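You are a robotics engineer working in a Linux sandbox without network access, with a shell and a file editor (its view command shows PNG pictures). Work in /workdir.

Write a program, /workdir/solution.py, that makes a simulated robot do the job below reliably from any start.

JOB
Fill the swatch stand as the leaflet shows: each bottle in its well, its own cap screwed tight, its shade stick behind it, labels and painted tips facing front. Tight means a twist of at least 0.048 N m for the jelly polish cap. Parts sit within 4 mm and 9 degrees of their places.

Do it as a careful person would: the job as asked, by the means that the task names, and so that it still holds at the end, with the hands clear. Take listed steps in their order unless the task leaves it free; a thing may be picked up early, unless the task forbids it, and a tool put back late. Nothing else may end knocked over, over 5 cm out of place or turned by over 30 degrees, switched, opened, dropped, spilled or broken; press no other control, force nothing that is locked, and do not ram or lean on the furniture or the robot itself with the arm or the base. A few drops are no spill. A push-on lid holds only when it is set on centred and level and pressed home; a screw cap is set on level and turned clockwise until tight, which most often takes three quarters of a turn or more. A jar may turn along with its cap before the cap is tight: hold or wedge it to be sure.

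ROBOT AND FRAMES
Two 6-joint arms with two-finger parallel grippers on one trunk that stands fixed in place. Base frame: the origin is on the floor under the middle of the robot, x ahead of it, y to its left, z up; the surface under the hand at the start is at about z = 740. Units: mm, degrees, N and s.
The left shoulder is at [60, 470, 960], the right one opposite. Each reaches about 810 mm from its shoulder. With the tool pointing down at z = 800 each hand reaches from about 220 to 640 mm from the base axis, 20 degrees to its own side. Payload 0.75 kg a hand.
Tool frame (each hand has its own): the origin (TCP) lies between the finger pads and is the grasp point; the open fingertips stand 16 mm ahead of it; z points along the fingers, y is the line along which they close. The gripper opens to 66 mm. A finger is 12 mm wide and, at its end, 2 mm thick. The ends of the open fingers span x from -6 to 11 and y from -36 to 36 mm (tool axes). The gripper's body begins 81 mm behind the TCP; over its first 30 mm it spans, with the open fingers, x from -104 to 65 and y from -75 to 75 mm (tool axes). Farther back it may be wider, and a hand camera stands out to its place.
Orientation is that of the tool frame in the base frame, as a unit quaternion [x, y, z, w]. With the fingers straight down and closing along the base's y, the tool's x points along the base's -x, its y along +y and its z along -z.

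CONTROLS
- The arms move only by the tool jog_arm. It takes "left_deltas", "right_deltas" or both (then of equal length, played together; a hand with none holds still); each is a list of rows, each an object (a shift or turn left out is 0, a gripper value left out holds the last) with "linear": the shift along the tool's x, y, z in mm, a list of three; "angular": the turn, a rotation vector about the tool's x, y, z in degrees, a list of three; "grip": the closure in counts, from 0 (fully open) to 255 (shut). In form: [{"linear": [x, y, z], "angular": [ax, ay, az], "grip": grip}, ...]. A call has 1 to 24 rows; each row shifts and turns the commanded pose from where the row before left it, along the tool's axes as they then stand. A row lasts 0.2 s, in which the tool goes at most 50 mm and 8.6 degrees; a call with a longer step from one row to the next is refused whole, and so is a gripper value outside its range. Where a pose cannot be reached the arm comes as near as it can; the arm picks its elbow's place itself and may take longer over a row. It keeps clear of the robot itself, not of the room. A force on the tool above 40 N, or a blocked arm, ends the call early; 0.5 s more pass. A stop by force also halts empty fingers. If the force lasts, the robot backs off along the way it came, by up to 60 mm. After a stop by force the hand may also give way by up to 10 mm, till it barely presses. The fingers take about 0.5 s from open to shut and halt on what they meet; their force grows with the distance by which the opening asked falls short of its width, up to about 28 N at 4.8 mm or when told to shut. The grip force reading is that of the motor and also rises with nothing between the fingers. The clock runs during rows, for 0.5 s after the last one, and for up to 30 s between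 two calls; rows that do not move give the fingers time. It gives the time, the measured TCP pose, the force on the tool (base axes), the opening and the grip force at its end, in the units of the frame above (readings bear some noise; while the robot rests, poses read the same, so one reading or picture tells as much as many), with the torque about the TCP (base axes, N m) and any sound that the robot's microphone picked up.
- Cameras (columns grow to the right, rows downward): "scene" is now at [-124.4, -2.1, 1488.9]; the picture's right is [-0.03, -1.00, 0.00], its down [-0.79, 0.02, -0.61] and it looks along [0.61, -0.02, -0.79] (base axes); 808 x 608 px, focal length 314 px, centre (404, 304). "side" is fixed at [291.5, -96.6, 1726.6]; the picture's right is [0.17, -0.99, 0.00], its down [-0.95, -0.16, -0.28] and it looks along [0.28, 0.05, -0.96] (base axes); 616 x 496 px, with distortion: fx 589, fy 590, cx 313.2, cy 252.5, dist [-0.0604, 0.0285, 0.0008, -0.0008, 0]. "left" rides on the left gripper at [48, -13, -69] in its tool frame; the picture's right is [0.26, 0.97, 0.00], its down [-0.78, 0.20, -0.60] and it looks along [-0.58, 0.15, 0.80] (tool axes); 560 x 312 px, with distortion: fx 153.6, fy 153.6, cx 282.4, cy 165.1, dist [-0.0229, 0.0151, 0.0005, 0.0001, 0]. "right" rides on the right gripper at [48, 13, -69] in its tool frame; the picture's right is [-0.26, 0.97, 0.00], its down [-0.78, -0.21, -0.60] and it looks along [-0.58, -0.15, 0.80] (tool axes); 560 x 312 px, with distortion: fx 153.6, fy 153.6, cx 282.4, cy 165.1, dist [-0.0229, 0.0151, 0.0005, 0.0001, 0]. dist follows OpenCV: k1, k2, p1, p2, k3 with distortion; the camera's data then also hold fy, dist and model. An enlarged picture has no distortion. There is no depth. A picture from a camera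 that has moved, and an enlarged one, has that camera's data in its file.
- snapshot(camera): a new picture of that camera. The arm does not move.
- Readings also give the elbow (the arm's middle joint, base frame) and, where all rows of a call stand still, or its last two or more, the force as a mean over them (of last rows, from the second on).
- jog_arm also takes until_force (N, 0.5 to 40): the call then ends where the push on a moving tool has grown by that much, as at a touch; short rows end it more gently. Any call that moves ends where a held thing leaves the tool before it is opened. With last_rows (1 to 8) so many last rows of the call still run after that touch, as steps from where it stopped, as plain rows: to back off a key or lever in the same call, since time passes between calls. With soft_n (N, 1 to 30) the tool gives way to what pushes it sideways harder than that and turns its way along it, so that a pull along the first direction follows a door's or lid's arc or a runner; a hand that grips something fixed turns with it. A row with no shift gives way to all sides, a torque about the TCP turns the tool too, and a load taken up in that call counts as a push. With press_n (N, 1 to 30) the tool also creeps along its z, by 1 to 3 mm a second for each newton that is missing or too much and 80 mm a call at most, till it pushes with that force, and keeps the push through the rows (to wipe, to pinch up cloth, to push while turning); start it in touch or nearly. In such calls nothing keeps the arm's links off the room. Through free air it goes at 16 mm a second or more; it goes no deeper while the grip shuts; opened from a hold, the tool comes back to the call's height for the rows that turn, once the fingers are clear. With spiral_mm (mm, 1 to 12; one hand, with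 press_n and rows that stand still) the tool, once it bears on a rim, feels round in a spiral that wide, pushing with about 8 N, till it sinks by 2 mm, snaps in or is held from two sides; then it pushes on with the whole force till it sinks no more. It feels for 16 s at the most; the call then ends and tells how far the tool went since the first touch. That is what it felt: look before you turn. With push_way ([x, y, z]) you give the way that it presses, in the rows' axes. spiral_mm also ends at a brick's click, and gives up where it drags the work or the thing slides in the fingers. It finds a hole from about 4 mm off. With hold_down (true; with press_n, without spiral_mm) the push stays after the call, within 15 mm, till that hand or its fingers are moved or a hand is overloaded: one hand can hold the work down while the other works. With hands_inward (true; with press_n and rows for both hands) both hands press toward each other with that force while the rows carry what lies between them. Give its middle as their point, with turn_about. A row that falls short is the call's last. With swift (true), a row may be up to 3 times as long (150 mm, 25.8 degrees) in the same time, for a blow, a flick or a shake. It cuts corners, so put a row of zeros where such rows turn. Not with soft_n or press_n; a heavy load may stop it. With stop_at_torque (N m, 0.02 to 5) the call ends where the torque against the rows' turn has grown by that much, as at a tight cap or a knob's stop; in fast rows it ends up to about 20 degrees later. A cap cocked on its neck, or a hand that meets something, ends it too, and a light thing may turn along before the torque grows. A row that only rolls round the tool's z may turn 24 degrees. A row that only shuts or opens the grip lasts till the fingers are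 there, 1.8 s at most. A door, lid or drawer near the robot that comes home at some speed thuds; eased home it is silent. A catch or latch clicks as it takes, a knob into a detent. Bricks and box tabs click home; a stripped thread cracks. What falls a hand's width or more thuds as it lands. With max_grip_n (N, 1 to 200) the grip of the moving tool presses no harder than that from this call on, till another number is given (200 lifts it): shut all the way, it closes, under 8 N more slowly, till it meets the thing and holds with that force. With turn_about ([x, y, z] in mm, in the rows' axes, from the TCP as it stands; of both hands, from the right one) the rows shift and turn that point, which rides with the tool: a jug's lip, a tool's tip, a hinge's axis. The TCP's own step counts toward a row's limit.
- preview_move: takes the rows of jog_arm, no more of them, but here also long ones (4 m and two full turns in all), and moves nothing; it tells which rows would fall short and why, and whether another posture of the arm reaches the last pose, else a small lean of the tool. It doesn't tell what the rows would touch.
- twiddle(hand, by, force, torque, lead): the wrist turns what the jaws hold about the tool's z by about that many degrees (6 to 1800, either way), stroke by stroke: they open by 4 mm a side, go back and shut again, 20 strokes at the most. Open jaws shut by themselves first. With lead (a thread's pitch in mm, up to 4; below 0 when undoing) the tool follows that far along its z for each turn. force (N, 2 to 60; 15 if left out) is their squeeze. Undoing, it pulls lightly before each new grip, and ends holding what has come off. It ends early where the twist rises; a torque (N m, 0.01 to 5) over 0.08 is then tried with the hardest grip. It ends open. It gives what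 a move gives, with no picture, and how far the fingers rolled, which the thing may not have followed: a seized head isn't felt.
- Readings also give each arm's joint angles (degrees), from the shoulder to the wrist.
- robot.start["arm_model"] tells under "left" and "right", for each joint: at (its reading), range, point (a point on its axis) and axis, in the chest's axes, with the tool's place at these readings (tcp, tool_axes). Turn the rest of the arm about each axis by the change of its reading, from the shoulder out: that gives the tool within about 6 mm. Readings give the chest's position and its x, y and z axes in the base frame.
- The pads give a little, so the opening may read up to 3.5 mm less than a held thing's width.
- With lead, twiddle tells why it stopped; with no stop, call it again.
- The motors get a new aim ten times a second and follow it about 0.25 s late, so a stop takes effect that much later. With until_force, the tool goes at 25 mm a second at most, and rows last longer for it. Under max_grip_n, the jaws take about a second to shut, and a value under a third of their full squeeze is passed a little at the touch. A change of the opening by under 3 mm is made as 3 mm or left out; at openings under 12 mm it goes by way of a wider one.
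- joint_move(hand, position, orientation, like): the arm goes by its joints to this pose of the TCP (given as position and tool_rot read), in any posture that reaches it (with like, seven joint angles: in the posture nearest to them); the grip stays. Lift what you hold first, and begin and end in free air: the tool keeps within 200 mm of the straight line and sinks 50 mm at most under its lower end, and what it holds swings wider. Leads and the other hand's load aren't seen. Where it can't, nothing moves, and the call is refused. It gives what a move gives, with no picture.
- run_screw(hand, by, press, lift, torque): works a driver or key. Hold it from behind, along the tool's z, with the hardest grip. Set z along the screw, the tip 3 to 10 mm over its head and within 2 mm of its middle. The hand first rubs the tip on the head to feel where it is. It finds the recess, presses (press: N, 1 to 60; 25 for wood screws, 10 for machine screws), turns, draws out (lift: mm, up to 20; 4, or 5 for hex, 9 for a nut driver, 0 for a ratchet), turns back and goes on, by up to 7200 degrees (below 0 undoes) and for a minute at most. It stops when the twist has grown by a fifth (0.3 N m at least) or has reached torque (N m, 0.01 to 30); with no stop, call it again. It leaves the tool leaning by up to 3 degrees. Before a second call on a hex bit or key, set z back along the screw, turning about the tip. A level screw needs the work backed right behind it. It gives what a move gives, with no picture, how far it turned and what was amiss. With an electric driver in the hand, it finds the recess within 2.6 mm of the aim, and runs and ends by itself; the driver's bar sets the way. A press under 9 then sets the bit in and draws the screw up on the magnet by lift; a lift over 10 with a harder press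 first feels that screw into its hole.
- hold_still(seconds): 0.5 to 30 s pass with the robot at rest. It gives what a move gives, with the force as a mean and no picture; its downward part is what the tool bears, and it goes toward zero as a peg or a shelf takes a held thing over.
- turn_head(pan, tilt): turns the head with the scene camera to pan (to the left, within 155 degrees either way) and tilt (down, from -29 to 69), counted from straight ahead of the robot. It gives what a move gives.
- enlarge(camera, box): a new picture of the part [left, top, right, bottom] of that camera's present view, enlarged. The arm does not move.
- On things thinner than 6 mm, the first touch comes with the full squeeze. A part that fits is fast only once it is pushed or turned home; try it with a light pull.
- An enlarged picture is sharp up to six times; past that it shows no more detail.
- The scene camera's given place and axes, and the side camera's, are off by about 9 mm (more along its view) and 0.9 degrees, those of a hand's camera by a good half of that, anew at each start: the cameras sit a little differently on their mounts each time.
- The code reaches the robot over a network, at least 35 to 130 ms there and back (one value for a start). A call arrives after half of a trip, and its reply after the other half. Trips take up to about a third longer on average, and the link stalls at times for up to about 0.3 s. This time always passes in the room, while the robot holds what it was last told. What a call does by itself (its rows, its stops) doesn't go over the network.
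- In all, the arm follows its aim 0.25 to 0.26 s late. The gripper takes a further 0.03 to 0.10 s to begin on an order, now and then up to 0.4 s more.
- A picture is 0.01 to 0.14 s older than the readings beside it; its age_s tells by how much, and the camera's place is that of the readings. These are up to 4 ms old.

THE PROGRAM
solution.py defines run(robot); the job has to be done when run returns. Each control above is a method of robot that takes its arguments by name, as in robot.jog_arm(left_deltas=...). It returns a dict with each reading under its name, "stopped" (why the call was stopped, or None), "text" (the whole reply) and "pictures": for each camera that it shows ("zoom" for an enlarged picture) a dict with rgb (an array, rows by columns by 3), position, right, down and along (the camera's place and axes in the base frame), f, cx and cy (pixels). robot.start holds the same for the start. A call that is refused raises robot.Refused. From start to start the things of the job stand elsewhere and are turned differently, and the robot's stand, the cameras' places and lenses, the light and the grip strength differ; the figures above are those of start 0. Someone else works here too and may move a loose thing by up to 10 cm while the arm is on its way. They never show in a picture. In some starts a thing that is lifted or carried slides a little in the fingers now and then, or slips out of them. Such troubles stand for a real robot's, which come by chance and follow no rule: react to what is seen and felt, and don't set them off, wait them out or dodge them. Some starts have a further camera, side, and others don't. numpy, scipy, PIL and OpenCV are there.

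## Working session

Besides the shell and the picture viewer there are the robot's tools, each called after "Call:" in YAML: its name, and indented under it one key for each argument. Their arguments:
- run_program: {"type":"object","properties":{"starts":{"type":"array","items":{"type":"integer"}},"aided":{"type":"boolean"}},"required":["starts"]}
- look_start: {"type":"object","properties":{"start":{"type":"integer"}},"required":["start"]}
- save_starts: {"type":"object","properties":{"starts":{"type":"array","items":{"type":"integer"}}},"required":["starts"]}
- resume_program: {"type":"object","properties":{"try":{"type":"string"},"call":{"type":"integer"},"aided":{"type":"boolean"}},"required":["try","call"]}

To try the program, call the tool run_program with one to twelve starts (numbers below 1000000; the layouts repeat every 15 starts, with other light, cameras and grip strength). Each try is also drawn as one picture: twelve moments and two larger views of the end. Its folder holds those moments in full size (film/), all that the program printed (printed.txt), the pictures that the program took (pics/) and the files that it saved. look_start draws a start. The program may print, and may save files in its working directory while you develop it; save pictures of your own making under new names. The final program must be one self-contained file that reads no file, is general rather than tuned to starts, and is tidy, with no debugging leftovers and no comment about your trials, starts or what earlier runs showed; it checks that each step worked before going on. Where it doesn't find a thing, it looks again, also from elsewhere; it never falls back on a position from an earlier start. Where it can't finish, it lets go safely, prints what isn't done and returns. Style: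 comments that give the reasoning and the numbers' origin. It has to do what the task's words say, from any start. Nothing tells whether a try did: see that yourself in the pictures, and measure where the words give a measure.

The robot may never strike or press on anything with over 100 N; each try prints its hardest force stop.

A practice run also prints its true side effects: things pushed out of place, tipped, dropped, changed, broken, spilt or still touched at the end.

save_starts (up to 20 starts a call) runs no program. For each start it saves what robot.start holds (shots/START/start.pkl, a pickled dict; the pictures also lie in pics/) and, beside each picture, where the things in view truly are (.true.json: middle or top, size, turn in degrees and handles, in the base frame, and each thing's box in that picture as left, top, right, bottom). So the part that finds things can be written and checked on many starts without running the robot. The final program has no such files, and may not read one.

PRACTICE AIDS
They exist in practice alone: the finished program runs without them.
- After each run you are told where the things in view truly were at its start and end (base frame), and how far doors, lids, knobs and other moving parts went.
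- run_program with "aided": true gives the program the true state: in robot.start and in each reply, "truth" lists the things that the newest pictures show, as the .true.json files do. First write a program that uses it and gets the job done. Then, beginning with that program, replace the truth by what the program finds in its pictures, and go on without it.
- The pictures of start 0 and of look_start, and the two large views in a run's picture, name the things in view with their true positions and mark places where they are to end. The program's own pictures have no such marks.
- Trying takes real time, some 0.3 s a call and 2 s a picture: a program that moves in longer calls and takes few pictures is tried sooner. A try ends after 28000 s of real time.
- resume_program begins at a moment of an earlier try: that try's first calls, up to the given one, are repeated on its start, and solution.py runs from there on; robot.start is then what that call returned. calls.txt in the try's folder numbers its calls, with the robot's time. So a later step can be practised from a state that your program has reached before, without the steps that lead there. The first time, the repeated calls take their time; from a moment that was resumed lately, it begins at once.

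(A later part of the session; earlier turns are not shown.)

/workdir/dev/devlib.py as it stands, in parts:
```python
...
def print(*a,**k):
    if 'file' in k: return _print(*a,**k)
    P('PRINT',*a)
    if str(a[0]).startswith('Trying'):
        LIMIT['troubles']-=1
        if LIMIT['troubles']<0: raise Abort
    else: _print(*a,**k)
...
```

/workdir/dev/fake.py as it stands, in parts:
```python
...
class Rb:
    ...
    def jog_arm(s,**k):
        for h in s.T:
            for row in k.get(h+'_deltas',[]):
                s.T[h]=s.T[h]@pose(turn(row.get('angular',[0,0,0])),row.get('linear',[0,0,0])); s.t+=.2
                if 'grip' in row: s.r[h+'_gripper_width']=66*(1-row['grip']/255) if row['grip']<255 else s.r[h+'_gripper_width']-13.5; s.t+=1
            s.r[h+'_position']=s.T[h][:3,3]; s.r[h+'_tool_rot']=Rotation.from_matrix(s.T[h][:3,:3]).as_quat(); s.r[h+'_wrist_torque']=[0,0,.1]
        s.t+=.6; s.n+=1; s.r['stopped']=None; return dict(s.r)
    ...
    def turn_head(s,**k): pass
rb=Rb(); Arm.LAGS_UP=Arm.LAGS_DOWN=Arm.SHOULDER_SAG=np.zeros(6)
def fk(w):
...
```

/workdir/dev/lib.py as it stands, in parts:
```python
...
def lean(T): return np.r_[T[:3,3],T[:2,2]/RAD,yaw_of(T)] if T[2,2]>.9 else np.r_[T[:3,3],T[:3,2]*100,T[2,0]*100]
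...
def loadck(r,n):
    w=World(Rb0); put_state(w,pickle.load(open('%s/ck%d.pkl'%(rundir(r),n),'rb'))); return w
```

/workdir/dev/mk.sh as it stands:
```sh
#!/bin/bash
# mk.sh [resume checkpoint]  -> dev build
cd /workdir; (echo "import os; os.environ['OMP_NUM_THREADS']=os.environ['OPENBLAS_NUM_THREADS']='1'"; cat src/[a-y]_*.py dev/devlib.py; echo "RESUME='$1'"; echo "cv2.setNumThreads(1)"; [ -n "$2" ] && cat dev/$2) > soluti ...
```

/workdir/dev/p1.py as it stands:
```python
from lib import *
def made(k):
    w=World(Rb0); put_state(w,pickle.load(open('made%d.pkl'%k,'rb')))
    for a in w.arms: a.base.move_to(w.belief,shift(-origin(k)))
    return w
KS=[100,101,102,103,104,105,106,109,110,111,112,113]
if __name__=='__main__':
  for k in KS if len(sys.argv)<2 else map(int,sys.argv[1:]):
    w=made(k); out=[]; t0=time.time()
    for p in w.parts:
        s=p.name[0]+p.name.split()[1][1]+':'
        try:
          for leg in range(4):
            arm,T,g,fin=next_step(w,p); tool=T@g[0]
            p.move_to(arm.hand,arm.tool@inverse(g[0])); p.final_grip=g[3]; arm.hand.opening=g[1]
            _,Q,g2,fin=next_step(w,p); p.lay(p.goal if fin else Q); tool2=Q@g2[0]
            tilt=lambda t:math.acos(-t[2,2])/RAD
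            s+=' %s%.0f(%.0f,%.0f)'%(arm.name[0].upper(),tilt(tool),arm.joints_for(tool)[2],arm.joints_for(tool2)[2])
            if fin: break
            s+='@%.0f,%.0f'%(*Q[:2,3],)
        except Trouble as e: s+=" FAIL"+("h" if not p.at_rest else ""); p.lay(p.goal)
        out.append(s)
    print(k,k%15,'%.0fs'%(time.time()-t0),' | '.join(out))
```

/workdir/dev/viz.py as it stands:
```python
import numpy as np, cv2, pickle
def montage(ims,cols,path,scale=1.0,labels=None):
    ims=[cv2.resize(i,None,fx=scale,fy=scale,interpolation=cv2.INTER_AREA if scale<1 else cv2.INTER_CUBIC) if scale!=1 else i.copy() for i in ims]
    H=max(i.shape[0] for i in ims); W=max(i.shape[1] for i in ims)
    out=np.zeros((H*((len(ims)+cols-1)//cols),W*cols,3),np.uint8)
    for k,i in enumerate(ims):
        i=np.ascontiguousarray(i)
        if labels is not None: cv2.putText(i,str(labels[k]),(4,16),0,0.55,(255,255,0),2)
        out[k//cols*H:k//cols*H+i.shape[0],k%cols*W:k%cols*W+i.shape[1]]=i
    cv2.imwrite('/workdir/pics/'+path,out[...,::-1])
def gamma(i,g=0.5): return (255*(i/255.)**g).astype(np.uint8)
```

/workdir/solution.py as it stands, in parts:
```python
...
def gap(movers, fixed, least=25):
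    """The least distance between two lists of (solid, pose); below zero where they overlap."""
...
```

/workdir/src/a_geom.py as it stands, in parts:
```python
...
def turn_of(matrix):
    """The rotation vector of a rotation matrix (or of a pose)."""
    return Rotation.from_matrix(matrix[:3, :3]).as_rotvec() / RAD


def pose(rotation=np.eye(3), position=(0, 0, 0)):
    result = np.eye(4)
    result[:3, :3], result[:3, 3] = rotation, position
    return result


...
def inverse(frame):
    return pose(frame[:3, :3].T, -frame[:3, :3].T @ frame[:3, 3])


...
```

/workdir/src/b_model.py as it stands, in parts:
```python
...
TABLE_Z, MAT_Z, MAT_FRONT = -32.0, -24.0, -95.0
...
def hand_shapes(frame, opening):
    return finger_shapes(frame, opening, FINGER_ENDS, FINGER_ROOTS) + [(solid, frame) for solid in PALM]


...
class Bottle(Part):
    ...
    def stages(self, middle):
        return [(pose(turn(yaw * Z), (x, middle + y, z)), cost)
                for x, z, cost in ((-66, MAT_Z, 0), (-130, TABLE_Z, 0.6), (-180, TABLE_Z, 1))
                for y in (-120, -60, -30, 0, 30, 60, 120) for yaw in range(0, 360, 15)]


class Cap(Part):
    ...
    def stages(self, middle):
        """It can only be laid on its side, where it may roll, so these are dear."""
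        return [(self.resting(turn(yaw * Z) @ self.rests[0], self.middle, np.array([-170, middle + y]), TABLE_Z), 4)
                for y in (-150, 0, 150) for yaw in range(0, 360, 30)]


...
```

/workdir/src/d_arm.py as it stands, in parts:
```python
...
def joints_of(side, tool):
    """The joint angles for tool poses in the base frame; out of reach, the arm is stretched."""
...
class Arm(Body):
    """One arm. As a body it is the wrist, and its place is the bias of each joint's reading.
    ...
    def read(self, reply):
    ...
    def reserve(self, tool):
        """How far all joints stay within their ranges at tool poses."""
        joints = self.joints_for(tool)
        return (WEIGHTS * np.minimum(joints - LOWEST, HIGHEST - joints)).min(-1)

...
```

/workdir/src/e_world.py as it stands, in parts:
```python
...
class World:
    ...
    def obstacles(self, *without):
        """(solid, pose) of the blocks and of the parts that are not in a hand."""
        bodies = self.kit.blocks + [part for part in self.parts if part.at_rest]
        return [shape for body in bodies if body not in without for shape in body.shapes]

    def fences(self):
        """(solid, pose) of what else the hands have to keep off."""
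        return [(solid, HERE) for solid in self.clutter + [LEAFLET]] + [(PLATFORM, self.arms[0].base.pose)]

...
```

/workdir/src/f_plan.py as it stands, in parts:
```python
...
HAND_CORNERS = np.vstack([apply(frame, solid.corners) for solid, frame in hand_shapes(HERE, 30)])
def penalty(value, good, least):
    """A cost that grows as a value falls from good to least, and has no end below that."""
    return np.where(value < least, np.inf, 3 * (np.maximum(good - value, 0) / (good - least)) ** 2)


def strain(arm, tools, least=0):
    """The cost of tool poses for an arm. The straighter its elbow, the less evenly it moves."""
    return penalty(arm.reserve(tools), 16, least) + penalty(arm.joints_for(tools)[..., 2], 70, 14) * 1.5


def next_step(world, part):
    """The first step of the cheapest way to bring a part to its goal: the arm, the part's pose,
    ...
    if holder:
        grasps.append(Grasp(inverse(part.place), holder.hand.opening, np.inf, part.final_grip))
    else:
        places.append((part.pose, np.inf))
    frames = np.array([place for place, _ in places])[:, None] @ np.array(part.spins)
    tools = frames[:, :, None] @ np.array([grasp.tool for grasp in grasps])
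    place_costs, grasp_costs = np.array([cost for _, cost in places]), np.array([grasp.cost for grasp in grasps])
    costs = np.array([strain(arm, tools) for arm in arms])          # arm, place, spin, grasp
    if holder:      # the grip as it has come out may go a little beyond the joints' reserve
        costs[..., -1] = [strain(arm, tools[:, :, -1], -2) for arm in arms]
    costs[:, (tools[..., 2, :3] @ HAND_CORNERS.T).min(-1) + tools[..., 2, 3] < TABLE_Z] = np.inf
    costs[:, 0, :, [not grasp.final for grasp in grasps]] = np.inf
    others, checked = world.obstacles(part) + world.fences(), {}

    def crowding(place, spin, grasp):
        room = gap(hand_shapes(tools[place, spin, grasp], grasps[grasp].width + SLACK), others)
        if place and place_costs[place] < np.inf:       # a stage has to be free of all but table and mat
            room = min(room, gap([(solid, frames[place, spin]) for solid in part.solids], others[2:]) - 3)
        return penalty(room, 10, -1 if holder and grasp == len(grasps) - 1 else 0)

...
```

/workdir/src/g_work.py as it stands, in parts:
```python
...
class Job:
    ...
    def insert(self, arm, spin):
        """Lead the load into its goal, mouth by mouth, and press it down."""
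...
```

View /workdir/start0/pics/000_scene.png

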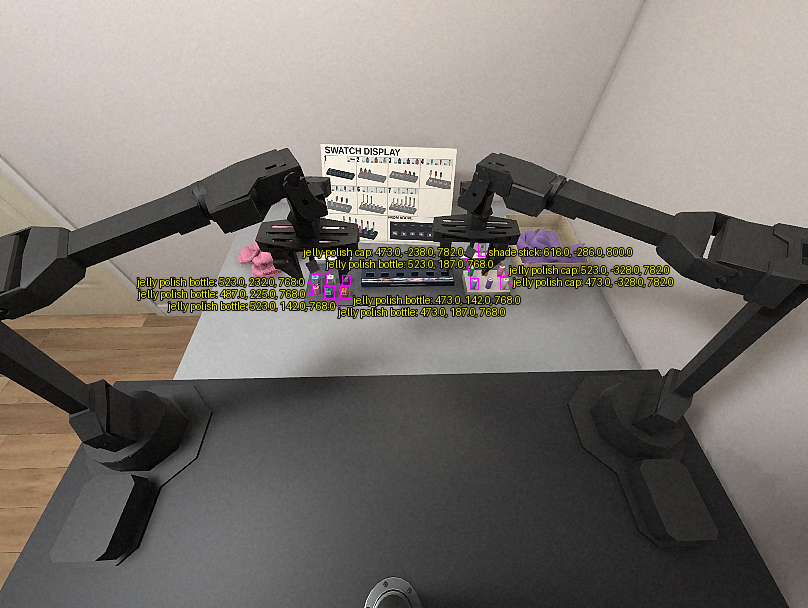

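```bash
cd /workdir/dev; cat > p3.py <<'E'
from lib import *
w=loadck('021_start101',50); p=w.parts[12]; a=w.arms[1]
print(inverse(p.place)[:3,3],turn_of(inverse(p.place)),a.hand.opening,p.final_grip)
mat=w.kit.mat.pose; others=w.obstacles(p)+w.fences()
for place,c in p.stages(w.arms[0].base.pose[1,3]):
    T=mat@place; t=T@inverse(p.place)
    low=(t[2,:3]@HAND_CORNERS.T).min()+t[2,3]
    r=a.reserve(t)
    if r>-5: 
        print(lean(T).round(),'res %.0f'%r,'low %.1f'%low,'gap %.1f'%gap(hand_shapes(t,23),others),'part %.1f'%gap([(s,T) for s in p.solids],others[2:]),[ '%.0f/%.0f'%(w.arms[0].reserve(T@g.tool),gap(hand_shapes(T@g.tool,23),others)) for g in p.grasps])
E
python p3.py | head -60
```

```text
[-2.55 -0.62 81.41] [  0.15 132.3    1.  ] 9.5 True
[ -48.    2.  -23.  -82.   57.    0. -100.] res 10 low -32.8 gap -2.2 part 12.2 ['18/-24', '9/-24', '6/-4', '9/0', '16/-0', '25/-0', '18/-1', '9/-1']
[ -43.   11.  -23.  -91.   42.    0. -100.] res 26 low -32.8 gap -0.9 part 8.8 ['24/-24', '18/-24', '16/-4', '18/1', '23/1', '28/0', '19/-0', '3/-1']
[ -39.   20.  -23.  -97.   26.    0. -100.] res 38 low -32.8 gap -0.8 part 7.2 ['19/-24', '24/-24', '27/-4', '27/2', '24/2', '19/2', '11/2', '-8/2']
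[ -39.   50.  -23.  -97.  -26.    0. -100.] res 16 low -32.8 gap -0.8 part 7.6 ['-49/-24', '-43/-24', '-38/-4', '-34/2', '-31/2', '-28/2', '-26/2', '-24/2']
[ -43.   60.  -23.  -91.  -42.    0. -100.] res 8 low -32.8 gap -0.8 part 9.6 ['-48/-24', '-42/-24', '-37/-4', '-34/1', '-31/1', '-28/0', '-26/-0', '-24/-1']
[ -48.   69.  -23.  -82.  -57.    0. -100.] res 1 low -32.8 gap -2.0 part 11.4 ['-47/-24', '-41/-24', '-37/-4', '-33/-0', '-30/-0', '-28/-0', '-26/-1', '-24/-1']
[ -48.   17.  -23.  -82.   57.    0. -100.] res -0 low -32.8 gap -2.2 part 11.7 ['19/-24', '10/-24', '5/-4', '7/-0', '13/-0', '22/-0', '18/-1', '13/-1']
[ -43.   26.  -23.  -91.   42.    0. -100.] res 19 low -32.8 gap -0.9 part 9.7 ['24/-24', '17/-24', '14/-4', '16/1', '21/1', '28/0', '27/-0', '15/-1']
[ -39.   35.  -23.  -97.   26.    0. -100.] res 32 low -32.8 gap -0.8 part 7.3 ['25/-24', '27/-24', '25/-4', '26/2', '29/2', '28/2', '21/2', '9/2']
[ -39.   65.  -23.  -97.  -26.    0. -100.] res 17 low -32.8 gap -0.8 part 7.0 ['-50/-24', '-34/-24', '-26/-4', '-25/2', '-31/2', '-28/1', '-26/2', '-24/2']
[ -43.   75.  -23.  -91.  -42.    0. -100.] res 9 low -32.8 gap -0.8 part 9.2 ['-48/-24', '-43/-24', '-38/-4', '-34/1', '-31/1', '-28/0', '-26/-0', '-24/-1']
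[ -48.   84.  -23.  -82.  -57.    0. -100.] res 1 low -32.8 gap -2.0 part 12.0 ['-47/-24', '-42/-24', '-37/-4', '-34/0', '-31/-0', '-28/-0', '-26/-1', '-24/-1']
[ -43.   41.  -23.  -91.   42.    0. -100.] res 10 low -32.8 gap -0.9 part 9.6 ['25/-24', '17/-24', '13/-4', '14/1', '18/1', '25/0', '31/-0', '24/-1']
[ -39.   50.  -23.  -97.   26.    0. -100.] res 26 low -32.8 gap -0.8 part 7.6 ['29/-24', '26/-24', '23/-4', '24/2', '27/2', '32/2', '28/2', '19/2']
[ -39.   80.  -23.  -97.  -26.    0. -100.] res 19 low -32.8 gap -0.8 part 7.3 ['-22/-24', '-13/-24', '-7/-4', '-4/2', '-3/2', '-4/2', '-8/2', '-24/2']
[ -43.   90.  -23.  -91.  -42.    0. -100.] res 10 low -32.8 gap -0.8 part 9.0 ['-49/-24', '-43/-24', '-38/-4', '-34/1', '-31/1', '-28/0', '-26/-0', '-24/-1']
[ -48.   99.  -23.  -82.  -57.    0. -100.] res 1 low -32.8 gap -2.0 part 12.6 ['-48/-24', '-42/-24', '-37/-4', '-34/-0', '-31/-0', '-28/-0', '-26/-1', '-24/-1']
[ -43.   56.  -23.  -91.   42.    0. -100.] res 0 low -32.8 gap -0.9 part 9.2 ['25/-24', '17/-24', '12/-4', '12/1', '16/1', '22/0', '30/-0', '25/-1']
[ -39.   65.  -23.  -97.   26.    0. -100.] res 19 low -32.8 gap -0.8 part 7.4 ['32/-24', '25/-24', '22/-4', '22/2', '24/2', '29/2', '32/2', '26/2']
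[ -39.   95.  -23.  -97.  -26.    0. -100.] res 20 low -32.8 gap -0.8 part 7.5 ['-10/-24', '-1/-24', '5/-4', '8/2', '10/2', '10/1', '8/2', '2/2']
[ -43.  105.  -23.  -91.  -42.    0. -100.] res 11 low -32.8 gap -0.8 part 9.4 ['-49/-24', '-44/-24', '-31/-4', '-22/1', '-17/1', '-15/0', '-16/-0', '-24/-1']
[ -48.  114.  -23.  -82.  -57.    0. -100.] res 2 low -32.8 gap -2.0 part 12.0 ['-48/-24', '-43/-24', '-38/-4', '-34/0', '-31/-0', '-28/-0', '-26/-1', '-24/-1']
[ -39.   80.  -23.  -97.   26.    0. -100.] res 11 low -32.8 gap -0.8 part 7.2 ['32/-24', '25/-24', '20/-4', '20/2', '22/2', '26/2', '33/2', '30/2']
[ -39.  110.  -23.  -97.  -26.    0. -100.] res 22 low -32.8 gap -0.8 part 7.6 ['-0/-24', '8/-24', '14/-4', '17/2', '19/2', '20/2', '18/2', '15/2']
[ -43.  120.  -23.  -91.  -42.    0. -100.] res 12 low -32.8 gap -0.8 part 9.6 ['-31/-24', '-18/-24', '-8/-4', '-3/1', '1/1', '3/0', '4/-0', '3/-1']
[ -48.  129.  -23.  -82.  -57.    0. -100.] res 3 low -32.8 gap -2.0 part 11.4 ['-49/-24', '-43/-24', '-38/-4', '-34/-0', '-31/-0', '-28/-0', '-26/-1', '-24/-1']
[ -39.   95.  -23.  -97.   26.    0. -100.] res 1 low -32.8 gap -0.8 part 7.3 ['32/-24', '24/-24', '19/-4', '18/2', '20/2', '24/2', '30/2', '33/2']
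[ -39.  125.  -23.  -97.  -26.    0. -100.] res 23 low -32.8 gap -0.8 part 7.0 ['7/-24', '15/-24', '22/-4', '25/2', '27/2', '28/1', '26/2', '23/2']
[ -43.  135.  -23.  -91.  -42.    0. -100.] res 14 low -32.8 gap -0.8 part 9.2 ['-15/-24', '-5/-24', '4/-4', '9/1', '12/1', '15/0', '16/-0', '15/-1']
[ -48.  144.  -23.  -82.  -57.    0. -100.] res 4 low -32.8 gap -2.0 part 12.0 ['-49/-24', '-43/-24', '-38/-4', '-21/0', '-11/-0', '-5/-0', '-0/-1', '3/-1']
[ -39.  140.  -23.  -97.  -26.    0. -100.] res 25 low -32.8 gap -0.8 part 7.3 ['14/-24', '22/-24', '28/-4', '32/2', '33/2', '32/2', '30/2', '28/2']
[ -43.  150.  -23.  -91.  -42.    0. -100.] res 15 low -32.8 gap -0.8 part 9.0 ['-5/-24', '5/-24', '13/-4', '18/1', '21/1', '24/0', '25/-0', '24/-1']
[ -48.  159.  -23.  -82.  -57.    0. -100.] res 5 low -32.8 gap -2.0 part 14.9 ['-50/-24', '-24/-24', '-10/-4', '-2/-0', '4/-0', '9/-0', '13/-1', '15/-1']
[ -39.  155.  -23.  -97.  -26.    0. -100.] res 27 low -32.8 gap -0.8 part 8.5 ['20/-24', '28/-24', '34/-4', '38/2', '37/2', '36/1', '34/2', '32/2']
[ -43.  165.  -23.  -91.  -42.    0. -100.] res 17 low -32.8 gap -0.8 part 13.8 ['3/-24', '13/-24', '20/-4', '25/1', '29/1', '30/0', '29/-0', '28/-1']
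[ -48.  174.  -23.  -82.  -57.    0. -100.] res 7 low -32.8 gap -2.0 part 4.5 ['-22/-24', '-9/-24', '2/-4', '9/0', '14/-0', '19/-0', '22/-1', '24/-1']
[ -39.  170.  -23.  -97.  -26.    0. -100.] res 23 low -32.8 gap -0.8 part 8.6 ['25/-24', '33/-24', '40/-4', '41/2', '40/2', '39/2', '38/2', '35/2']
[ -43.  180.  -23.  -91.  -42.    0. -100.] res 19 low -32.8 gap -0.8 part 1.1 ['10/-24', '20/-24', '27/-4', '32/1', '34/1', '34/0', '33/-0', '32/-1']
[ -48.  189.  -23.  -82.  -57.    0. -100.] res 9 low -32.8 gap -2.0 part -1.5 ['-10/-24', '2/-24', '11/-4', '18/-0', '23/-0', '27/-0', '28/-1', '28/-1']
```

```bash
cd /workdir; python - <<'E'
import re
p='src/f_plan.py'; s=open(p).read()
s=s.replace('''    """A cost that grows as a value falls from good to least, and has no end below that."""
    return np.where(value < least, np.inf, 3 * (np.maximum(good - value, 0) / (good - least)) ** 2)


def strain(arm, tools, least=0):''','''    """A cost that grows as a value falls from good to least. Up to 3 below that it is a last resort."""
    lack = np.maximum(least - value, 0)
    return np.where(lack > 3, np.inf, 3 * (np.maximum(good - value, 0) / (good - least)) ** 2 + 4 * lack)


def strain(arm, tools):''')
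s=s.replace("penalty(arm.reserve(tools), 16, least)","penalty(arm.reserve(tools), 16, 0)").replace("[..., 2], 70, 14) * 1.5","[..., 2], 70, 17) * 1.5")
s=s.replace('''    if holder:      # the grip as it has come out may go a little beyond the joints' reserve
        costs[..., -1] = [strain(arm, tools[:, :, -1], -2) for arm in arms]
''','')
s=s.replace("< TABLE_Z] = np.inf","< TABLE_Z - 3] = np.inf")
s=s.replace("return penalty(room, 10, -1 if holder and grasp == len(grasps) - 1 else 0)","return penalty(room, 10, 0)")
open(p,'w').write(s)
p='dev/fake.py'; s=open(p).read()
s=s.replace("Arm.LAGS_UP=Arm.LAGS_DOWN=Arm.SHOULDER_SAG=np.zeros(6)","Arm.SAG=Arm.FRICTION=Arm.WEIGHT=np.zeros(6)")
s=s.replace("s.r[h+'_wrist_torque']=[0,0,.1]","s.r[h+'_wrist_torque']=[0,0,.1]; s.r[h+'_joint angles']=np.insert(joints_of(1 if h=='left' else -1,s.T[h]),2,0)")
open(p,'w').write(s)
E
cd dev; cat > p3.py <<'E'
from lib import *
w=loadck('021_start101',50); p=w.parts[12]; a=w.arms[1]
t=time.time(); r=next_step(w,p); print(r[0].name,lean(r[1]),time.time()-t)
E
python p3.py; (timeout 500 python fake.py 100 > /tmp/f1.txt 2>&1 & timeout 500 python p1.py 101 102 > /tmp/f2.txt 2>&1; wait); cat /tmp/f1.txt /tmp/f2.txt
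```

```text
right [ -39.23  155.36  -23.3   -96.58  -25.93    0.   -100.  ] 0.32740139961242676
tab1 0/24; pub1 0/29; tab2 0/23; pub2 0/22; tab2 0/31; pub2 0/29; tab3 0/22; pub3 0/23; tab3 0/31; pub3 0/28; tab4 0/32; pub4 0/23; tab4 0/30; pub4 0/28; tab5 0/28; pub5 1/28; tab5 0/30; pub5 0/34; tab6 0/29; pub6 0/23; tab6 0/30; pub6 0/29; tac1 1/31; puc1 1/42; [ left 36 20 -100]tic1 0/75; tac2 0/30; puc2 0/42; [ right 44 90 10]tic2 0/69; tac3 0/27; puc3 1/42; [ right 36 90 0]tic3 1/76; tac4 0/26; puc4 0/41; [ right 36 100 -20]tic4 1/68; tac5 0/28; puc5 0/39; [ right 28 100 -20]tic5 0/63; tac6 0/26; puc6 0/37; [ right 20 90 -30]tic6 0/63; tas1 0/25; pus1 1/31; tas1 0/37; pus1 1/37; tas2 0/21; pus2 0/28; tas3 0/31; pus3 0/31; tas4 0/30; pus4 1/31; tas4 0/35; pus4 1/37; tas5 0/28; pus5 1/31; tas5 0/35; pus5 1/36; tas6 0/24; pus6 0/26; The stand is filled and the caps are tight.
2060.6000000001272 636
101 11 5s b1: L36(87,49) | b2: L36(87,61)@-66,98 R44(66,61) | b3: L28(83,67)@-66,158 R36(57,70) | b4: L44(111,66)@-66,98 R36(61,82) | b5: L36(76,61)@-66,98 R36(61,91) | b6: L52(103,61)@-66,38 R28(67,94) | c1: R36(120,57) | c2: R36(101,70) | c3: R28(109,72) | c4: R28(105,75) | c5: R27(116,85) | c6: R27(102,87) | s1: R64(105,37) | s2: L52(77,73)@-39,158 R40(69,52) | s3: R58(111,72) | s4: L52(85,73)@-39,158 R40(69,80) | s5: L52(65,73)@-39,158 R40(69,90) | s6: R30(89,81)
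102 12 4s b1: L36(86,52) | b2: L20(76,72)@-66,168 L52(93,48) | b3: L28(87,70)@-130,108 R52(64,50) | b4: L52(113,58)@-66,48 R52(58,66) | b5: L36(55,71)@-130,48 R36(71,68) | b6: L36(97,64)@-130,48 R36(64,78) | c1: R58(123,45) | c2: R44(76,50) | c3: R44(89,60) | c4: R36(95,66) | c5: R27(101,67) | c6: R28(87,70) | s1: R58(84,61)@-39,-12 L40(58,49) | s2: L64(79,37) | s3: R64(98,40) | s4: L52(80,63)@-39,108 R40(58,51) | s5: L52(63,63)@-39,108 R40(58,66) | s6: R38(75,64)
```

```bash
cd /workdir; dev/mk.sh; rm -f STOP
```

```text
(no output)
```

Call:
run_program:
  starts: [145,146,147,143]
  aided: true

```text
start 145: the program ran to its end; ended at 2012 s after 1528 calls; force stops 0; side effects: sw cap is still touched; picture: runs/024_start145/film.png
truly, at the start (base frame, mm): jelly polish bottle middle [523.0, 187.0, 768.0], turned -90.0 degrees; shade stick middle [616.0, -243.0, 800.0], turned -90.0 degrees; jelly polish bottle middle [486.0, 139.0, 768.0], turned -152.0 degrees; shade stick middle [616.0, 190.0, 800.0], turned -90.0 degrees; jelly polish bottle middle [523.0, 232.0, 768.0], turned -90.0 degrees; shade stick middle [616.0, -329.0, 800.0], turned -90.0 degrees; jelly polish bottle middle [473.0, 232.0, 768.0], turned -90.0 degrees; shade stick middle [616.0, 233.0, 800.0], turned -90.0 degrees; jelly polish bottle middle [528.0, 132.0, 768.0], turned 104.0 degrees; shade stick middle [616.0, 147.0, 800.0], turned -90.0 degrees; jelly polish bottle middle [473.0, 187.0, 768.0], turned -90.0 degrees; shade stick middle [616.0, -286.0, 800.0], turned -90.0 degrees; jelly polish cap middle [473.0, -328.0, 782.0], turned -90.0 degrees; jelly polish cap middle [523.0, -283.0, 782.0], turned -90.0 degrees; jelly polish cap middle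 [473.0, -238.0, 782.0], turned -90.0 degrees; jelly polish cap middle [523.0, -328.0, 782.0], turned -90.0 degrees
truly, at the end (base frame, mm): jelly polish bottle middle [534.0, 69.0, 779.0], turned -89.0 degrees; shade stick middle [619.0, -242.0, 800.0], turned -90.0 degrees; jelly polish bottle middle [536.0, 22.0, 779.0], turned -90.0 degrees; shade stick middle [616.0, 191.0, 800.0], turned -90.0 degrees; jelly polish bottle middle [537.0, -23.0, 779.0], turned -89.0 degrees; shade stick middle [620.0, -328.0, 800.0], turned -90.0 degrees; jelly polish bottle middle [538.0, -68.0, 779.0], turned -89.0 degrees; shade stick middle [615.0, 234.0, 800.0], turned -90.0 degrees; jelly polish bottle middle [538.0, -114.0, 779.0], turned -90.0 degrees; shade stick middle [616.0, 148.0, 800.0], turned -90.0 degrees; jelly polish bottle middle [539.0, -160.0, 779.0], turned -89.0 degrees; shade stick middle [619.0, -285.0, 800.0], turned -90.0 degrees; jelly polish cap middle [534.0, 69.0, 794.0], turned 95.0 degrees; jelly polish cap middle [347.0, -144.0, 748.0], turned -94.0 degrees; jelly polish cap middle [548.0, -17.0, 836.0], turned -80.0 degrees; jelly polish cap middle [528.0, -328.0, 782.0], turned -90.0 degrees
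ABORT

start 146: the program ran to its end; ended at 51 s after 23 calls; force stops 0; side effects: none; picture: runs/024_start146/film.png
truly, at the start (base frame, mm): jelly polish bottle middle [523.0, 137.0, 768.0], turned -90.0 degrees; shade stick middle [616.0, -293.0, 800.0], turned -90.0 degrees; jelly polish bottle middle [473.0, 92.0, 768.0], turned -90.0 degrees; shade stick middle [616.0, 140.0, 800.0], turned -90.0 degrees; jelly polish bottle middle [541.0, 198.0, 768.0], turned 12.0 degrees; shade stick middle [616.0, -379.0, 800.0], turned -90.0 degrees; jelly polish bottle middle [473.0, 182.0, 768.0], turned -90.0 degrees; shade stick middle [616.0, 183.0, 800.0], turned -90.0 degrees; jelly polish bottle middle [523.0, 92.0, 768.0], turned -90.0 degrees; shade stick middle [616.0, 97.0, 800.0], turned -90.0 degrees; jelly polish bottle middle [473.0, 137.0, 768.0], turned -90.0 degrees; shade stick middle [616.0, -336.0, 800.0], turned -90.0 degrees; jelly polish cap middle [473.0, -378.0, 782.0], turned -90.0 degrees; jelly polish cap middle [523.0, -333.0, 782.0], turned -90.0 degrees; jelly polish cap middle [473.0, -288.0, 782.0], turned -90.0 degrees; jelly polish cap middle [523.0, -378.0, 782.0], turned -90.0 degrees
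truly, at the end (base frame, mm): jelly polish bottle middle [523.0, 137.0, 768.0], turned -90.0 degrees; shade stick middle [616.0, -293.0, 800.0], turned -90.0 degrees; jelly polish bottle middle [473.0, 92.0, 768.0], turned -90.0 degrees; shade stick middle [616.0, 140.0, 800.0], turned -90.0 degrees; jelly polish bottle middle [541.0, 198.0, 768.0], turned 12.0 degrees; shade stick middle [616.0, -379.0, 800.0], turned -90.0 degrees; jelly polish bottle middle [473.0, 182.0, 768.0], turned -90.0 degrees; shade stick middle [616.0, 183.0, 800.0], turned -90.0 degrees; jelly polish bottle middle [523.0, 92.0, 768.0], turned -90.0 degrees; shade stick middle [616.0, 97.0, 800.0], turned -90.0 degrees; jelly polish bottle middle [473.0, 137.0, 768.0], turned -90.0 degrees; shade stick middle [616.0, -336.0, 800.0], turned -90.0 degrees; jelly polish cap middle [473.0, -378.0, 782.0], turned -90.0 degrees; jelly polish cap middle [523.0, -333.0, 782.0], turned -90.0 degrees; jelly polish cap middle [473.0, -288.0, 782.0], turned -90.0 degrees; jelly polish cap middle [523.0, -378.0, 782.0], turned -90.0 degrees
Stopped, since the left arm was stopped in row 24 (left hand): the arm was blocked; the commanded pose is now the measured one.
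Not done: bottle 01 Snow, bottle 02 Coral, bottle 03 Ice, bottle 04 Blush, bottle 05 Dusk, bottle 06 Reef, cap 01 Snow, cap 02 Coral, cap 03 Ice, cap 04 Blush, cap 05 Dusk, cap 06 Reef, stick 01 Snow, stick 02 Coral, stick 03 Ice, stick 04 Blush, stick 05 Dusk, stick 06 Reef

start 147: the program ran to its end; ended at 2393 s after 1511 calls; force stops 0; side effects: none; picture: runs/024_start147/film.png
truly, at the start (base frame, mm): jelly polish bottle middle [573.0, 187.0, 768.0], turned -90.0 degrees; shade stick middle [666.0, -243.0, 800.0], turned -90.0 degrees; jelly polish bottle middle [528.0, 124.0, 768.0], turned -127.0 degrees; shade stick middle [666.0, 190.0, 800.0], turned -90.0 degrees; jelly polish bottle middle [573.0, 232.0, 768.0], turned -90.0 degrees; shade stick middle [666.0, -329.0, 800.0], turned -90.0 degrees; jelly polish bottle middle [523.0, 232.0, 768.0], turned -90.0 degrees; shade stick middle [666.0, 233.0, 800.0], turned -90.0 degrees; jelly polish bottle middle [578.0, 130.0, 768.0], turned -5.0 degrees; shade stick middle [666.0, 147.0, 800.0], turned -90.0 degrees; jelly polish bottle middle [523.0, 187.0, 768.0], turned -90.0 degrees; shade stick middle [666.0, -286.0, 800.0], turned -90.0 degrees; jelly polish cap middle [523.0, -328.0, 782.0], turned -90.0 degrees; jelly polish cap middle [573.0, -283.0, 782.0], turned -90.0 degrees; jelly polish cap middle [523.0, -238.0, 782.0], turned -90.0 degrees; jelly polish cap middle [573.0, -328.0, 782.0], turned -90.0 degrees
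truly, at the end (base frame, mm): jelly polish bottle middle [599.0, 66.0, 780.0], turned -118.0 degrees; shade stick middle [630.0, 68.0, 804.0], turned -92.0 degrees; jelly polish bottle middle [583.0, 23.0, 779.0], turned -93.0 degrees; shade stick middle [629.0, 24.0, 804.0], turned -91.0 degrees; jelly polish bottle middle [581.0, -23.0, 779.0], turned -92.0 degrees; shade stick middle [669.0, -329.0, 800.0], turned -90.0 degrees; jelly polish bottle middle [580.0, -69.0, 779.0], turned -92.0 degrees; shade stick middle [670.0, 233.0, 800.0], turned -90.0 degrees; jelly polish bottle middle [579.0, -115.0, 779.0], turned -91.0 degrees; shade stick middle [670.0, 147.0, 800.0], turned -90.0 degrees; jelly polish bottle middle [577.0, -161.0, 779.0], turned -92.0 degrees; shade stick middle [669.0, -286.0, 800.0], turned -90.0 degrees; jelly polish cap middle [614.0, 59.0, 780.0], turned -118.0 degrees; jelly polish cap middle [583.0, 23.0, 794.0], turned 148.0 degrees; jelly polish cap middle [581.0, -23.0, 794.0], turned 30.0 degrees; jelly polish cap middle [580.0, -69.0, 794.0], turned 77.0 degrees
ABORT

start 143: the program ran to its end; ended at 1924 s after 1078 calls; force stops 2, the hardest at 42 N; side effects: none; picture: runs/024_start143/film.png
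truly, at the start (base frame, mm): jelly polish bottle middle [523.0, 187.0, 768.0], turned -90.0 degrees; shade stick middle [616.0, -243.0, 800.0], turned -90.0 degrees; jelly polish bottle middle [482.0, 126.0, 768.0], turned 61.0 degrees; shade stick middle [616.0, 190.0, 800.0], turned -90.0 degrees; jelly polish bottle middle [523.0, 232.0, 768.0], turned -90.0 degrees; shade stick middle [616.0, -329.0, 800.0], turned -90.0 degrees; jelly polish bottle middle [473.0, 232.0, 768.0], turned -90.0 degrees; shade stick middle [616.0, 233.0, 800.0], turned -90.0 degrees; jelly polish bottle middle [523.0, 142.0, 768.0], turned -90.0 degrees; shade stick middle [616.0, 147.0, 800.0], turned -90.0 degrees; jelly polish bottle middle [473.0, 187.0, 768.0], turned -90.0 degrees; shade stick middle [616.0, -286.0, 800.0], turned -90.0 degrees; jelly polish cap middle [473.0, -328.0, 782.0], turned -90.0 degrees; jelly polish cap middle [523.0, -283.0, 782.0], turned -90.0 degrees; jelly polish cap middle [473.0, -238.0, 782.0], turned -90.0 degrees; jelly polish cap middle [542.0, -387.0, 749.0], turned 90.0 degrees
truly, at the end (base frame, mm): jelly polish bottle middle [377.0, 88.0, 771.0], turned -146.0 degrees; shade stick middle [633.0, 69.0, 749.0], turned -90.0 degrees; jelly polish bottle middle [340.0, 63.0, 771.0], turned -146.0 degrees; shade stick middle [613.0, 190.0, 800.0], turned -90.0 degrees; jelly polish bottle middle [301.0, 37.0, 771.0], turned -144.0 degrees; shade stick middle [613.0, -329.0, 800.0], turned -90.0 degrees; jelly polish bottle middle [309.0, -143.0, 748.0], turned 9.0 degrees; shade stick middle [613.0, 233.0, 800.0], turned -90.0 degrees; jelly polish bottle middle [226.0, -15.0, 771.0], turned -145.0 degrees; shade stick middle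 [613.0, 147.0, 800.0], turned -90.0 degrees; jelly polish bottle middle [187.0, -40.0, 771.0], turned -147.0 degrees; shade stick middle [613.0, -286.0, 800.0], turned -90.0 degrees; jelly polish cap middle [377.0, 88.0, 786.0], turned 65.0 degrees; jelly polish cap middle [340.0, 63.0, 786.0], turned -13.0 degrees; jelly polish cap middle [301.0, 37.0, 786.0], turned -9.0 degrees; jelly polish cap middle [311.0, -161.0, 749.0], turned -169.0 degrees
ABORT
```

```bash
cd /workdir/runs; cat 024_start146/out.txt | cut -c1-260; tail -5 024_start146/calls.txt | cut -c1-300; for k in 145 147 143; do echo == $k; grep -E "^(TAKE|PUT|TIGHTEN|RECOVER|PRINT|END|SET|HUNT|   !!)" 024_start$k/out.txt | awk '{ if ($1=="TAKE"||$1=="PUT"||$1=="TIGHTEN") printf "%s%s%s%s/%s ", substr($1,1,2), substr($2,1,1), substr($3,2,1), $5, $7; else print "\n" substr($0,1,170) }'; done
```

```text
FIND #8 [0, 1, 2] b1:8[-11 235 -24   0   0   1] b2:10[-61 190 -24   0   0  -1] b3:9[  7 296 -24   0   0 105] b4:9[-61 280 -24   0   0   0] b5:8[-11 190 -24   0   0   2] b6:9[-61 235 -24   0   0   1] c1:8 c2:10 c3:10 c4:9 c5:9 c6:9 s1:8 s2:9 s3:8 s4:9 s5:8 s6:8
mount left 1.00 [  0.1   1.2  -0.1  -1.    1.3 -10.1]
  cal 3 99.79 [ 1.8 -5.   0.2  1.6 -8.5 -0.4] bias [ 0.2 -0.2 -0.6 -5.6 -1.   0.2] base [552.  -82.5 777.9   0.    0.    1.5] stand [-0.2  0.1 -0. ]
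  cal 4 99.78 [ 0.4 -1.2 -0.1 -0.3  0.3  0.4] bias [ 0.2 -0.1  0.2 -5.8 -2.1  0.2] base [553.6 -82.8 772.9   0.1   0.    1.4] stand [-0.2  0.1 -0. ]
  cal 5 99860 [-0.   0.2  0.2 -0.7 -4.9  0.9] bias [ 0.2 -0.   0.1 -5.7 -1.9  0.6] base [553.7 -81.9 772.5   0.1   0.    1.7] stand [-0.2  0.2 -0. ]
  cal 6 99.8. [ 0.1 -0.5 -0.1 -1.3  2.3 -0.7] bias [ 0.2  0.   0.1 -5.7 -2.1  0.3] base [554.6 -82.7 772.2   0.1   0.1   1.5] stand [-0.1  0.1 -0. ]
   !! 23 jog_arm stopped in row 24 (left hand): the arm was blocked; the commanded pose is now the measured one []
PRINT Stopped, since the left arm was stopped in row 24 (left hand): the arm was blocked; the commanded pose is now the measured one.
PRINT Not done: bottle 01 Snow, bottle 02 Coral, bottle 03 Ice, bottle 04 Blush, bottle 05 Dusk, bottle 06 Reef, cap 01 Snow, cap 02 Coral, cap 03 Ice, cap 04 Blush, cap 05 Dusk, cap 06 Reef, stick 01 Snow, stick 02 Coral, stick 03 Ice, stick 04 Blush, stick 0
END #23 clock 51 real 55 cpu 14 pics 12
19 39.2 s jog_arm
20 39.3 s enlarge
21 44.3 s jog_arm
22 44.4 s enlarge
23 50.6 s jog_arm
== 145
TAb1#38/68 PUb1#49/82 TAb2#69/106 TAb2#72/114 PUb2#85/129 TAb3#103/154 PUb3#116/172 TAb3#127/187 PUb3#141/210 TAb4#180/256 PUb4#196/283 TAb4#209/303 PUb4#225/330 TAb5#242/352 PUb5#256/376 TAb5#269/400 PUb5#284/425 TAb6#310/460 PUb6#323/483 TAb6#334/499 PUb6#347/521 TAc1#373/551 PUc1#387/578 
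   !! 477 jog_arm None ["right hand out of reach, approached as far as the arm can: row 1 (row 1: the arm can't take that pose from this posture; short by 0.0 mm and 3.0 
TIc1#480/681 TAc2#549/810 PUc2#567/840 
   !! 594 jog_arm None ['right hand out of reach, approached as far as the arm can: row 3 (row 3: joint 2 at its end (1 is at the shoulder); short by 5.0 mm and 0.0 degre

   !! 618 jog_arm None ['right hand out of reach, approached as far as the arm can: row 1 (row 1: joint 6 at its end (1 is at the shoulder); short by 4.0 mm and 2.0 degre

PRINT Trying again, since cap 02 Coral does not go all the way down.

RECOVER  #657 clock 967 real 1210 cpu 85 stand [0.1 1.8 1.2]
PUc2#667/979 
PRINT Trying again, since cap 02 Coral does not go all the way down.

RECOVER  #874 clock 1224 real 1581 cpu 98 stand [2.1 2.2 1. ]
PUc2#883/1235 
PRINT Trying again, since there is no way to bring cap 02 Coral to its place.

RECOVER  #883 clock 1235 real 1602 cpu 102 stand [1.6 2.1 0.9]
PUc2#889/1240 
PRINT Trying again, since there is no way to bring cap 02 Coral to its place.

RECOVER  #889 clock 1240 real 1613 cpu 105 stand [1.6 2.1 0.9]
PUc2#895/1245 
PRINT Trying again, since there is no way to bring cap 02 Coral to its place.

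RECOVER  #895 clock 1245 real 1623 cpu 108 stand [1.6 2.  0.9]

SET_DOWN  #901 clock 1250 real 1633 cpu 112 stand [1.6 2.1 0.9]
TAc3#905/1265 PUc3#922/1292 
PRINT Trying again, since cap 03 Ice does not go in.

RECOVER  #1212 clock 1634 real 2027 cpu 126 stand [0.8 2.6 1.1]
PUc3#1229/1647 
PRINT Trying again, since cap 03 Ice does not go in.

END #1528 clock 2012 real 2405 cpu 150 pics 304
== 147
TAb1#38/70 PUb1#54/91 TAb2#70/111 PUb2#84/132 TAb2#95/148 PUb2#109/168 TAb3#163/227 PUb3#177/247 TAb3#191/266 PUb3#205/292 TAb4#239/332 PUb4#254/359 TAb4#268/379 PUb4#285/408 TAb5#316/445 
PRINT Trying again, since bottle 05 Dusk is not where it was thought to be.

RECOVER  #327 clock 465 real 503 cpu 51 stand [-1.3  4.7 -0.2]
TAb5#336/477 PUb5#352/503 TAb5#364/522 PUb5#381/549 TAb6#395/568 PUb6#409/592 TAb6#423/610 PUb6#437/635 TAc1#454/657 PUc1#468/684 TIc1#504/726 
PRINT Trying again, since cap 01 Snow is not where it was thought to be.

RECOVER  #573 clock 844 real 952 cpu 81 stand [1.2 1.2 0.1]
TAc1#584/857 TAc1#588/880 TAc1#594/902 TAc1#596/908 TAc1#601/928 
PRINT Trying again, since there is no way to bring cap 01 Snow to its place.

RECOVER  #601 clock 928 real 1031 cpu 110 stand [0.4 1.6 0.1]
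TAc1#612/948 TAc1#616/974 
PRINT Trying again, since there is no way to bring cap 01 Snow to its place.

RECOVER  #616 clock 974 real 1079 cpu 127 stand [0.6 1.6 0.1]
TAc1#626/991 TAc1#630/1014 TAc1#636/1034 
PRINT Trying again, since cap 01 Snow is not where it was thought to be.

RECOVER  #640 clock 1043 real 1140 cpu 148 stand [0.8 1.7 0.1]
TAc1#651/1057 
PRINT Trying again, since cap 01 Snow is not where it was thought to be.

RECOVER  #654 clock 1079 real 1182 cpu 168 stand [0.8 1.6 0.1]
TAc2#663/1093 PUc2#677/1126 TIc2#707/1162 TAc3#839/1380 PUc3#856/1410 TIc3#881/1442 TAc4#975/1596 PUc4#987/1616 TIc4#1026/1658 TAc5#1096/1784 PUc5#1111/1808 TIc5#1166/1866 TAc6#1253/2019 PUc6#1263/2033 TIc6#1293/2070 TAs1#1363/2196 PUs1#1374/2210 TAs1#1387/2236 PUs1#1403/2268 TAs2#1427/2300 PUs2#1440/2318 TAs3#1511/2393 
PRINT Trying again, since there is no way to bring stick 03 Ice to its place.

END #1511 clock 2393 real 2962 cpu 247 pics 328
== 143
TAb1#38/70 PUb1#52/90 TAb2#101/142 PUb2#113/158 TAb2#127/180 PUb2#140/205 TAb3#173/243 PUb3#186/261 TAb3#197/277 PUb3#210/301 TAb4#226/323 PUb4#239/347 TAb4#251/366 PUb4#263/388 TAb5#285/415 PUb5#298/438 TAb5#309/454 PUb5#325/480 TAb6#342/504 PUb6#354/526 TAb6#365/544 PUb6#379/570 TAc1#397/593 PUc1#408/610 TIc1#436/643 
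PRINT Trying again, since cap 01 Snow is not where it was thought to be.

RECOVER  #452 clock 677 real 682 cpu 70 stand [ 0.5 -0.7  0.2]
TIc1#462/690 TAc2#529/810 PUc2#546/840 TIc2#572/875 TAc3#664/1024 PUc3#675/1044 TIc3#708/1084 TAc4#797/1225 PUc4#810/1250 
   !! 814 jog_arm None ['right hand out of reach, approached as far as the arm can: row 8 (row 8: joint 6 at its end (1 is at the shoulder); short by 11.0 mm and 1.0 degr

   !! 816 jog_arm None ['right hand out of reach, approached as far as the arm can: row 1 (row 1: joint 6 at its end (1 is at the shoulder); short by 35.0 mm and 4.0 degr

   !! 830 jog_arm None ["right hand out of reach, approached as far as the arm can: row 1 (row 1: the arm would meet the robot's body; short by 4.0 mm and 1.0 degrees)"]

   !! 831 jog_arm None ["right hand out of reach, approached as far as the arm can: row 1 (row 1: the arm would meet the robot's body; short by 21.0 mm and 5.0 degrees)"]

   !! 832 jog_arm None ["right hand out of reach, approached as far as the arm can: row 1 (row 1: the arm would meet the robot's body; short by 18.0 mm and 6.0 degrees)"]

   !! 833 jog_arm None ["right hand out of reach, approached as far as the arm can: row 1 (row 1: the arm would meet the robot's body; short by 18.0 mm and 6.0 degrees)"]

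   !! 834 jog_arm None ["right hand out of reach, approached as far as the arm can: row 1 (row 1: the arm would meet the robot's body; short by 19.0 mm and 6.0 degrees)"]

   !! 835 jog_arm None ["right hand out of reach, approached as far as the arm can: row 1 (row 1: the arm would meet the robot's body; short by 18.0 mm and 6.0 degrees)"]

   !! 836 jog_arm None ["right hand out of reach, approached as far as the arm can: row 1 (row 1: the arm would meet the robot's body; short by 17.0 mm and 6.0 degrees)"]

   !! 837 jog_arm None ["right hand out of reach, approached as far as the arm can: row 1 (row 1: the arm would meet the robot's body; short by 18.0 mm and 6.0 degrees)"]

   !! 839 jog_arm None ["right hand out of reach, approached as far as the arm can: row 1 (row 1: the arm would meet the robot's body; short by 7.0 mm and 3.0 degrees)"]

   !! 848 jog_arm None ['right hand out of reach, approached as far as the arm can: row 2 (row 2: joint 6 at its end (1 is at the shoulder); short by 23.0 mm and 4.0 degr

   !! 849 jog_arm None ['right hand out of reach, approached as far as the arm can: row 1 (row 1: joint 6 at its end (1 is at the shoulder); short by 37.0 mm and 7.0 degr

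   !! 851 jog_arm None ['right hand out of reach, approached as far as the arm can: row 1 (row 1: joint 6 at its end (1 is at the shoulder); short by 9.0 mm and 3.0 degre

   !! 852 jog_arm None ["right hand out of reach, approached as far as the arm can: row 6 (row 6: the arm would meet the robot's body; short by 42.0 mm and 6.0 degrees)"]

   !! 853 jog_arm None ['right hand out of reach, approached as far as the arm can: row 11 (row 11: joint 5 at its end (1 is at the shoulder); short by 16.0 mm and 3.0 de

   !! 855 jog_arm None ['right hand out of reach, approached as far as the arm can: row 1 (row 1: joint 5 at its end (1 is at the shoulder); short by 33.0 mm and 7.0 degr

   !! 878 jog_arm stopped in row 24 (right hand): the force on the tool passed its limit at 40 N (the readings are from after the stop); the commanded pose is now the mea

PRINT Trying again, since the right arm was stopped in row 24 (right hand): the force on the tool passed its limit at 40 N (the readings are from after the stop); the com

RECOVER  #878 clock 1407 real 1606 cpu 108 stand [ 1.7 -0.7 -0.1]
PUc4#888/1422 
   !! 908 jog_arm None ["right hand out of reach, approached as far as the arm can: row 8 (row 8: the arm would meet the robot's body; short by 30.0 mm and 3.0 degrees)"]

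   !! 910 jog_arm None ['right hand out of reach, approached as far as the arm can: row 2 (row 2: joint 6 at its end (1 is at the shoulder); short by 34.0 mm and 5.0 degr

   !! 911 jog_arm None ['right hand out of reach, approached as far as the arm can: row 1 (row 1: joint 6 at its end (1 is at the shoulder); short by 34.0 mm and 6.0 degr

   !! 915 jog_arm None ["right hand out of reach, approached as far as the arm can: row 2 (row 2: the arm would meet the robot's body; short by 21.0 mm and 2.0 degrees)"]

   !! 916 jog_arm None ["right hand out of reach, approached as far as the arm can: row 1 (row 1: the arm would meet the robot's body; short by 4.0 mm and 1.0 degrees)"]

   !! 917 jog_arm None ["right hand out of reach, approached as far as the arm can: row 1 (row 1: the arm would meet the robot's body; short by 43.0 mm and 8.0 degrees)"]

   !! 919 jog_arm None ["right hand out of reach, approached as far as the arm can: row 1 (row 1: the arm would meet the robot's body; short by 7.0 mm and 1.0 degrees)"]

   !! 920 jog_arm None ["right hand out of reach, approached as far as the arm can: row 1 (row 1: the arm would meet the robot's body; short by 23.0 mm and 3.0 degrees)"]

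   !! 921 jog_arm None ["right hand out of reach, approached as far as the arm can: row 1 (row 1: the arm would meet the robot's body; short by 24.0 mm and 3.0 degrees)"]

   !! 922 jog_arm None ["right hand out of reach, approached as far as the arm can: row 1 (row 1: the arm would meet the robot's body; short by 24.0 mm and 3.0 degrees)"]

   !! 923 jog_arm None ["right hand out of reach, approached as far as the arm can: row 1 (row 1: the arm would meet the robot's body; short by 23.0 mm and 3.0 degrees)"]

   !! 924 jog_arm None ["right hand out of reach, approached as far as the arm can: row 1 (row 1: the arm would meet the robot's body; short by 23.0 mm and 3.0 degrees)"]

   !! 925 jog_arm None ["right hand out of reach, approached as far as the arm can: row 1 (row 1: the arm would meet the robot's body; short by 23.0 mm and 3.0 degrees)"]

   !! 926 jog_arm None ["right hand out of reach, approached as far as the arm can: row 1 (row 1: the arm would meet the robot's body; short by 23.0 mm and 3.0 degrees)"]

   !! 927 jog_arm None ["right hand out of reach, approached as far as the arm can: row 1 (row 1: the arm would meet the robot's body; short by 22.0 mm and 3.0 degrees)"]

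   !! 928 jog_arm None ["right hand out of reach, approached as far as the arm can: row 1 (row 1: the arm would meet the robot's body; short by 22.0 mm and 3.0 degrees)"]

   !! 929 jog_arm None ["right hand out of reach, approached as far as the arm can: row 1 (row 1: the arm would meet the robot's body; short by 23.0 mm and 3.0 degrees)"]

   !! 932 jog_arm None ["right hand out of reach, approached as far as the arm can: row 1 (row 1: the arm would meet the robot's body; short by 31.0 mm and 5.0 degrees)"]

PRINT Trying again, since cap 04 Blush is not where it was thought to be.

RECOVER  #933 clock 1479 real 1715 cpu 118 stand [ 3.3 -0.3  2.8]

   !! 937 jog_arm None ["right hand out of reach, approached as far as the arm can: row 1 (row 1: the arm would meet the robot's body; short by 23.0 mm and 3.0 degrees)"]

   !! 938 jog_arm None ["right hand out of reach, approached as far as the arm can: row 1 (row 1: the arm would meet the robot's body; short by 36.0 mm and 1.0 degrees)"]

   !! 939 jog_arm None ["right hand out of reach, approached as far as the arm can: row 1 (row 1: the arm would meet the robot's body; short by 15.0 mm and 5.0 degrees)"]
TAs1#951/1484 
   !! 953 jog_arm None ["right hand out of reach, approached as far as the arm can: row 1 (row 1: the arm would meet the robot's body; short by 33.0 mm and 8.0 degrees)"]

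   !! 954 jog_arm stopped in row 22 (right hand): the force on the tool passed its limit at 42 N (the readings are from after the stop); the commanded pose is now the mea

PRINT Trying again, since the right arm was stopped in row 22 (right hand): the force on the tool passed its limit at 42 N (the readings are from after the stop); the com

RECOVER  #954 clock 1557 real 1904 cpu 205 stand [-1.8 -1.   0.3]
TAs1#971/1568 PUs1#983/1656 TAs1#996/1681 PUs1#1010/1710 
PRINT Trying again, since stick 01 Snow is not where it was thought to be.

RECOVER  #1035 clock 1745 real 2165 cpu 313 stand [-2.1 -0.8  0.2]
TAs1#1053/1758 
PRINT Trying again, since stick 01 Snow is not where it was thought to be.

RECOVER  #1057 clock 1831 real 2301 cpu 394 stand [-2.8 -0.5  0.3]
TAs1#1074/1844 
PRINT Trying again, since stick 01 Snow is not where it was thought to be.

END #1078 clock 1924 real 2468 cpu 508 pics 287
```

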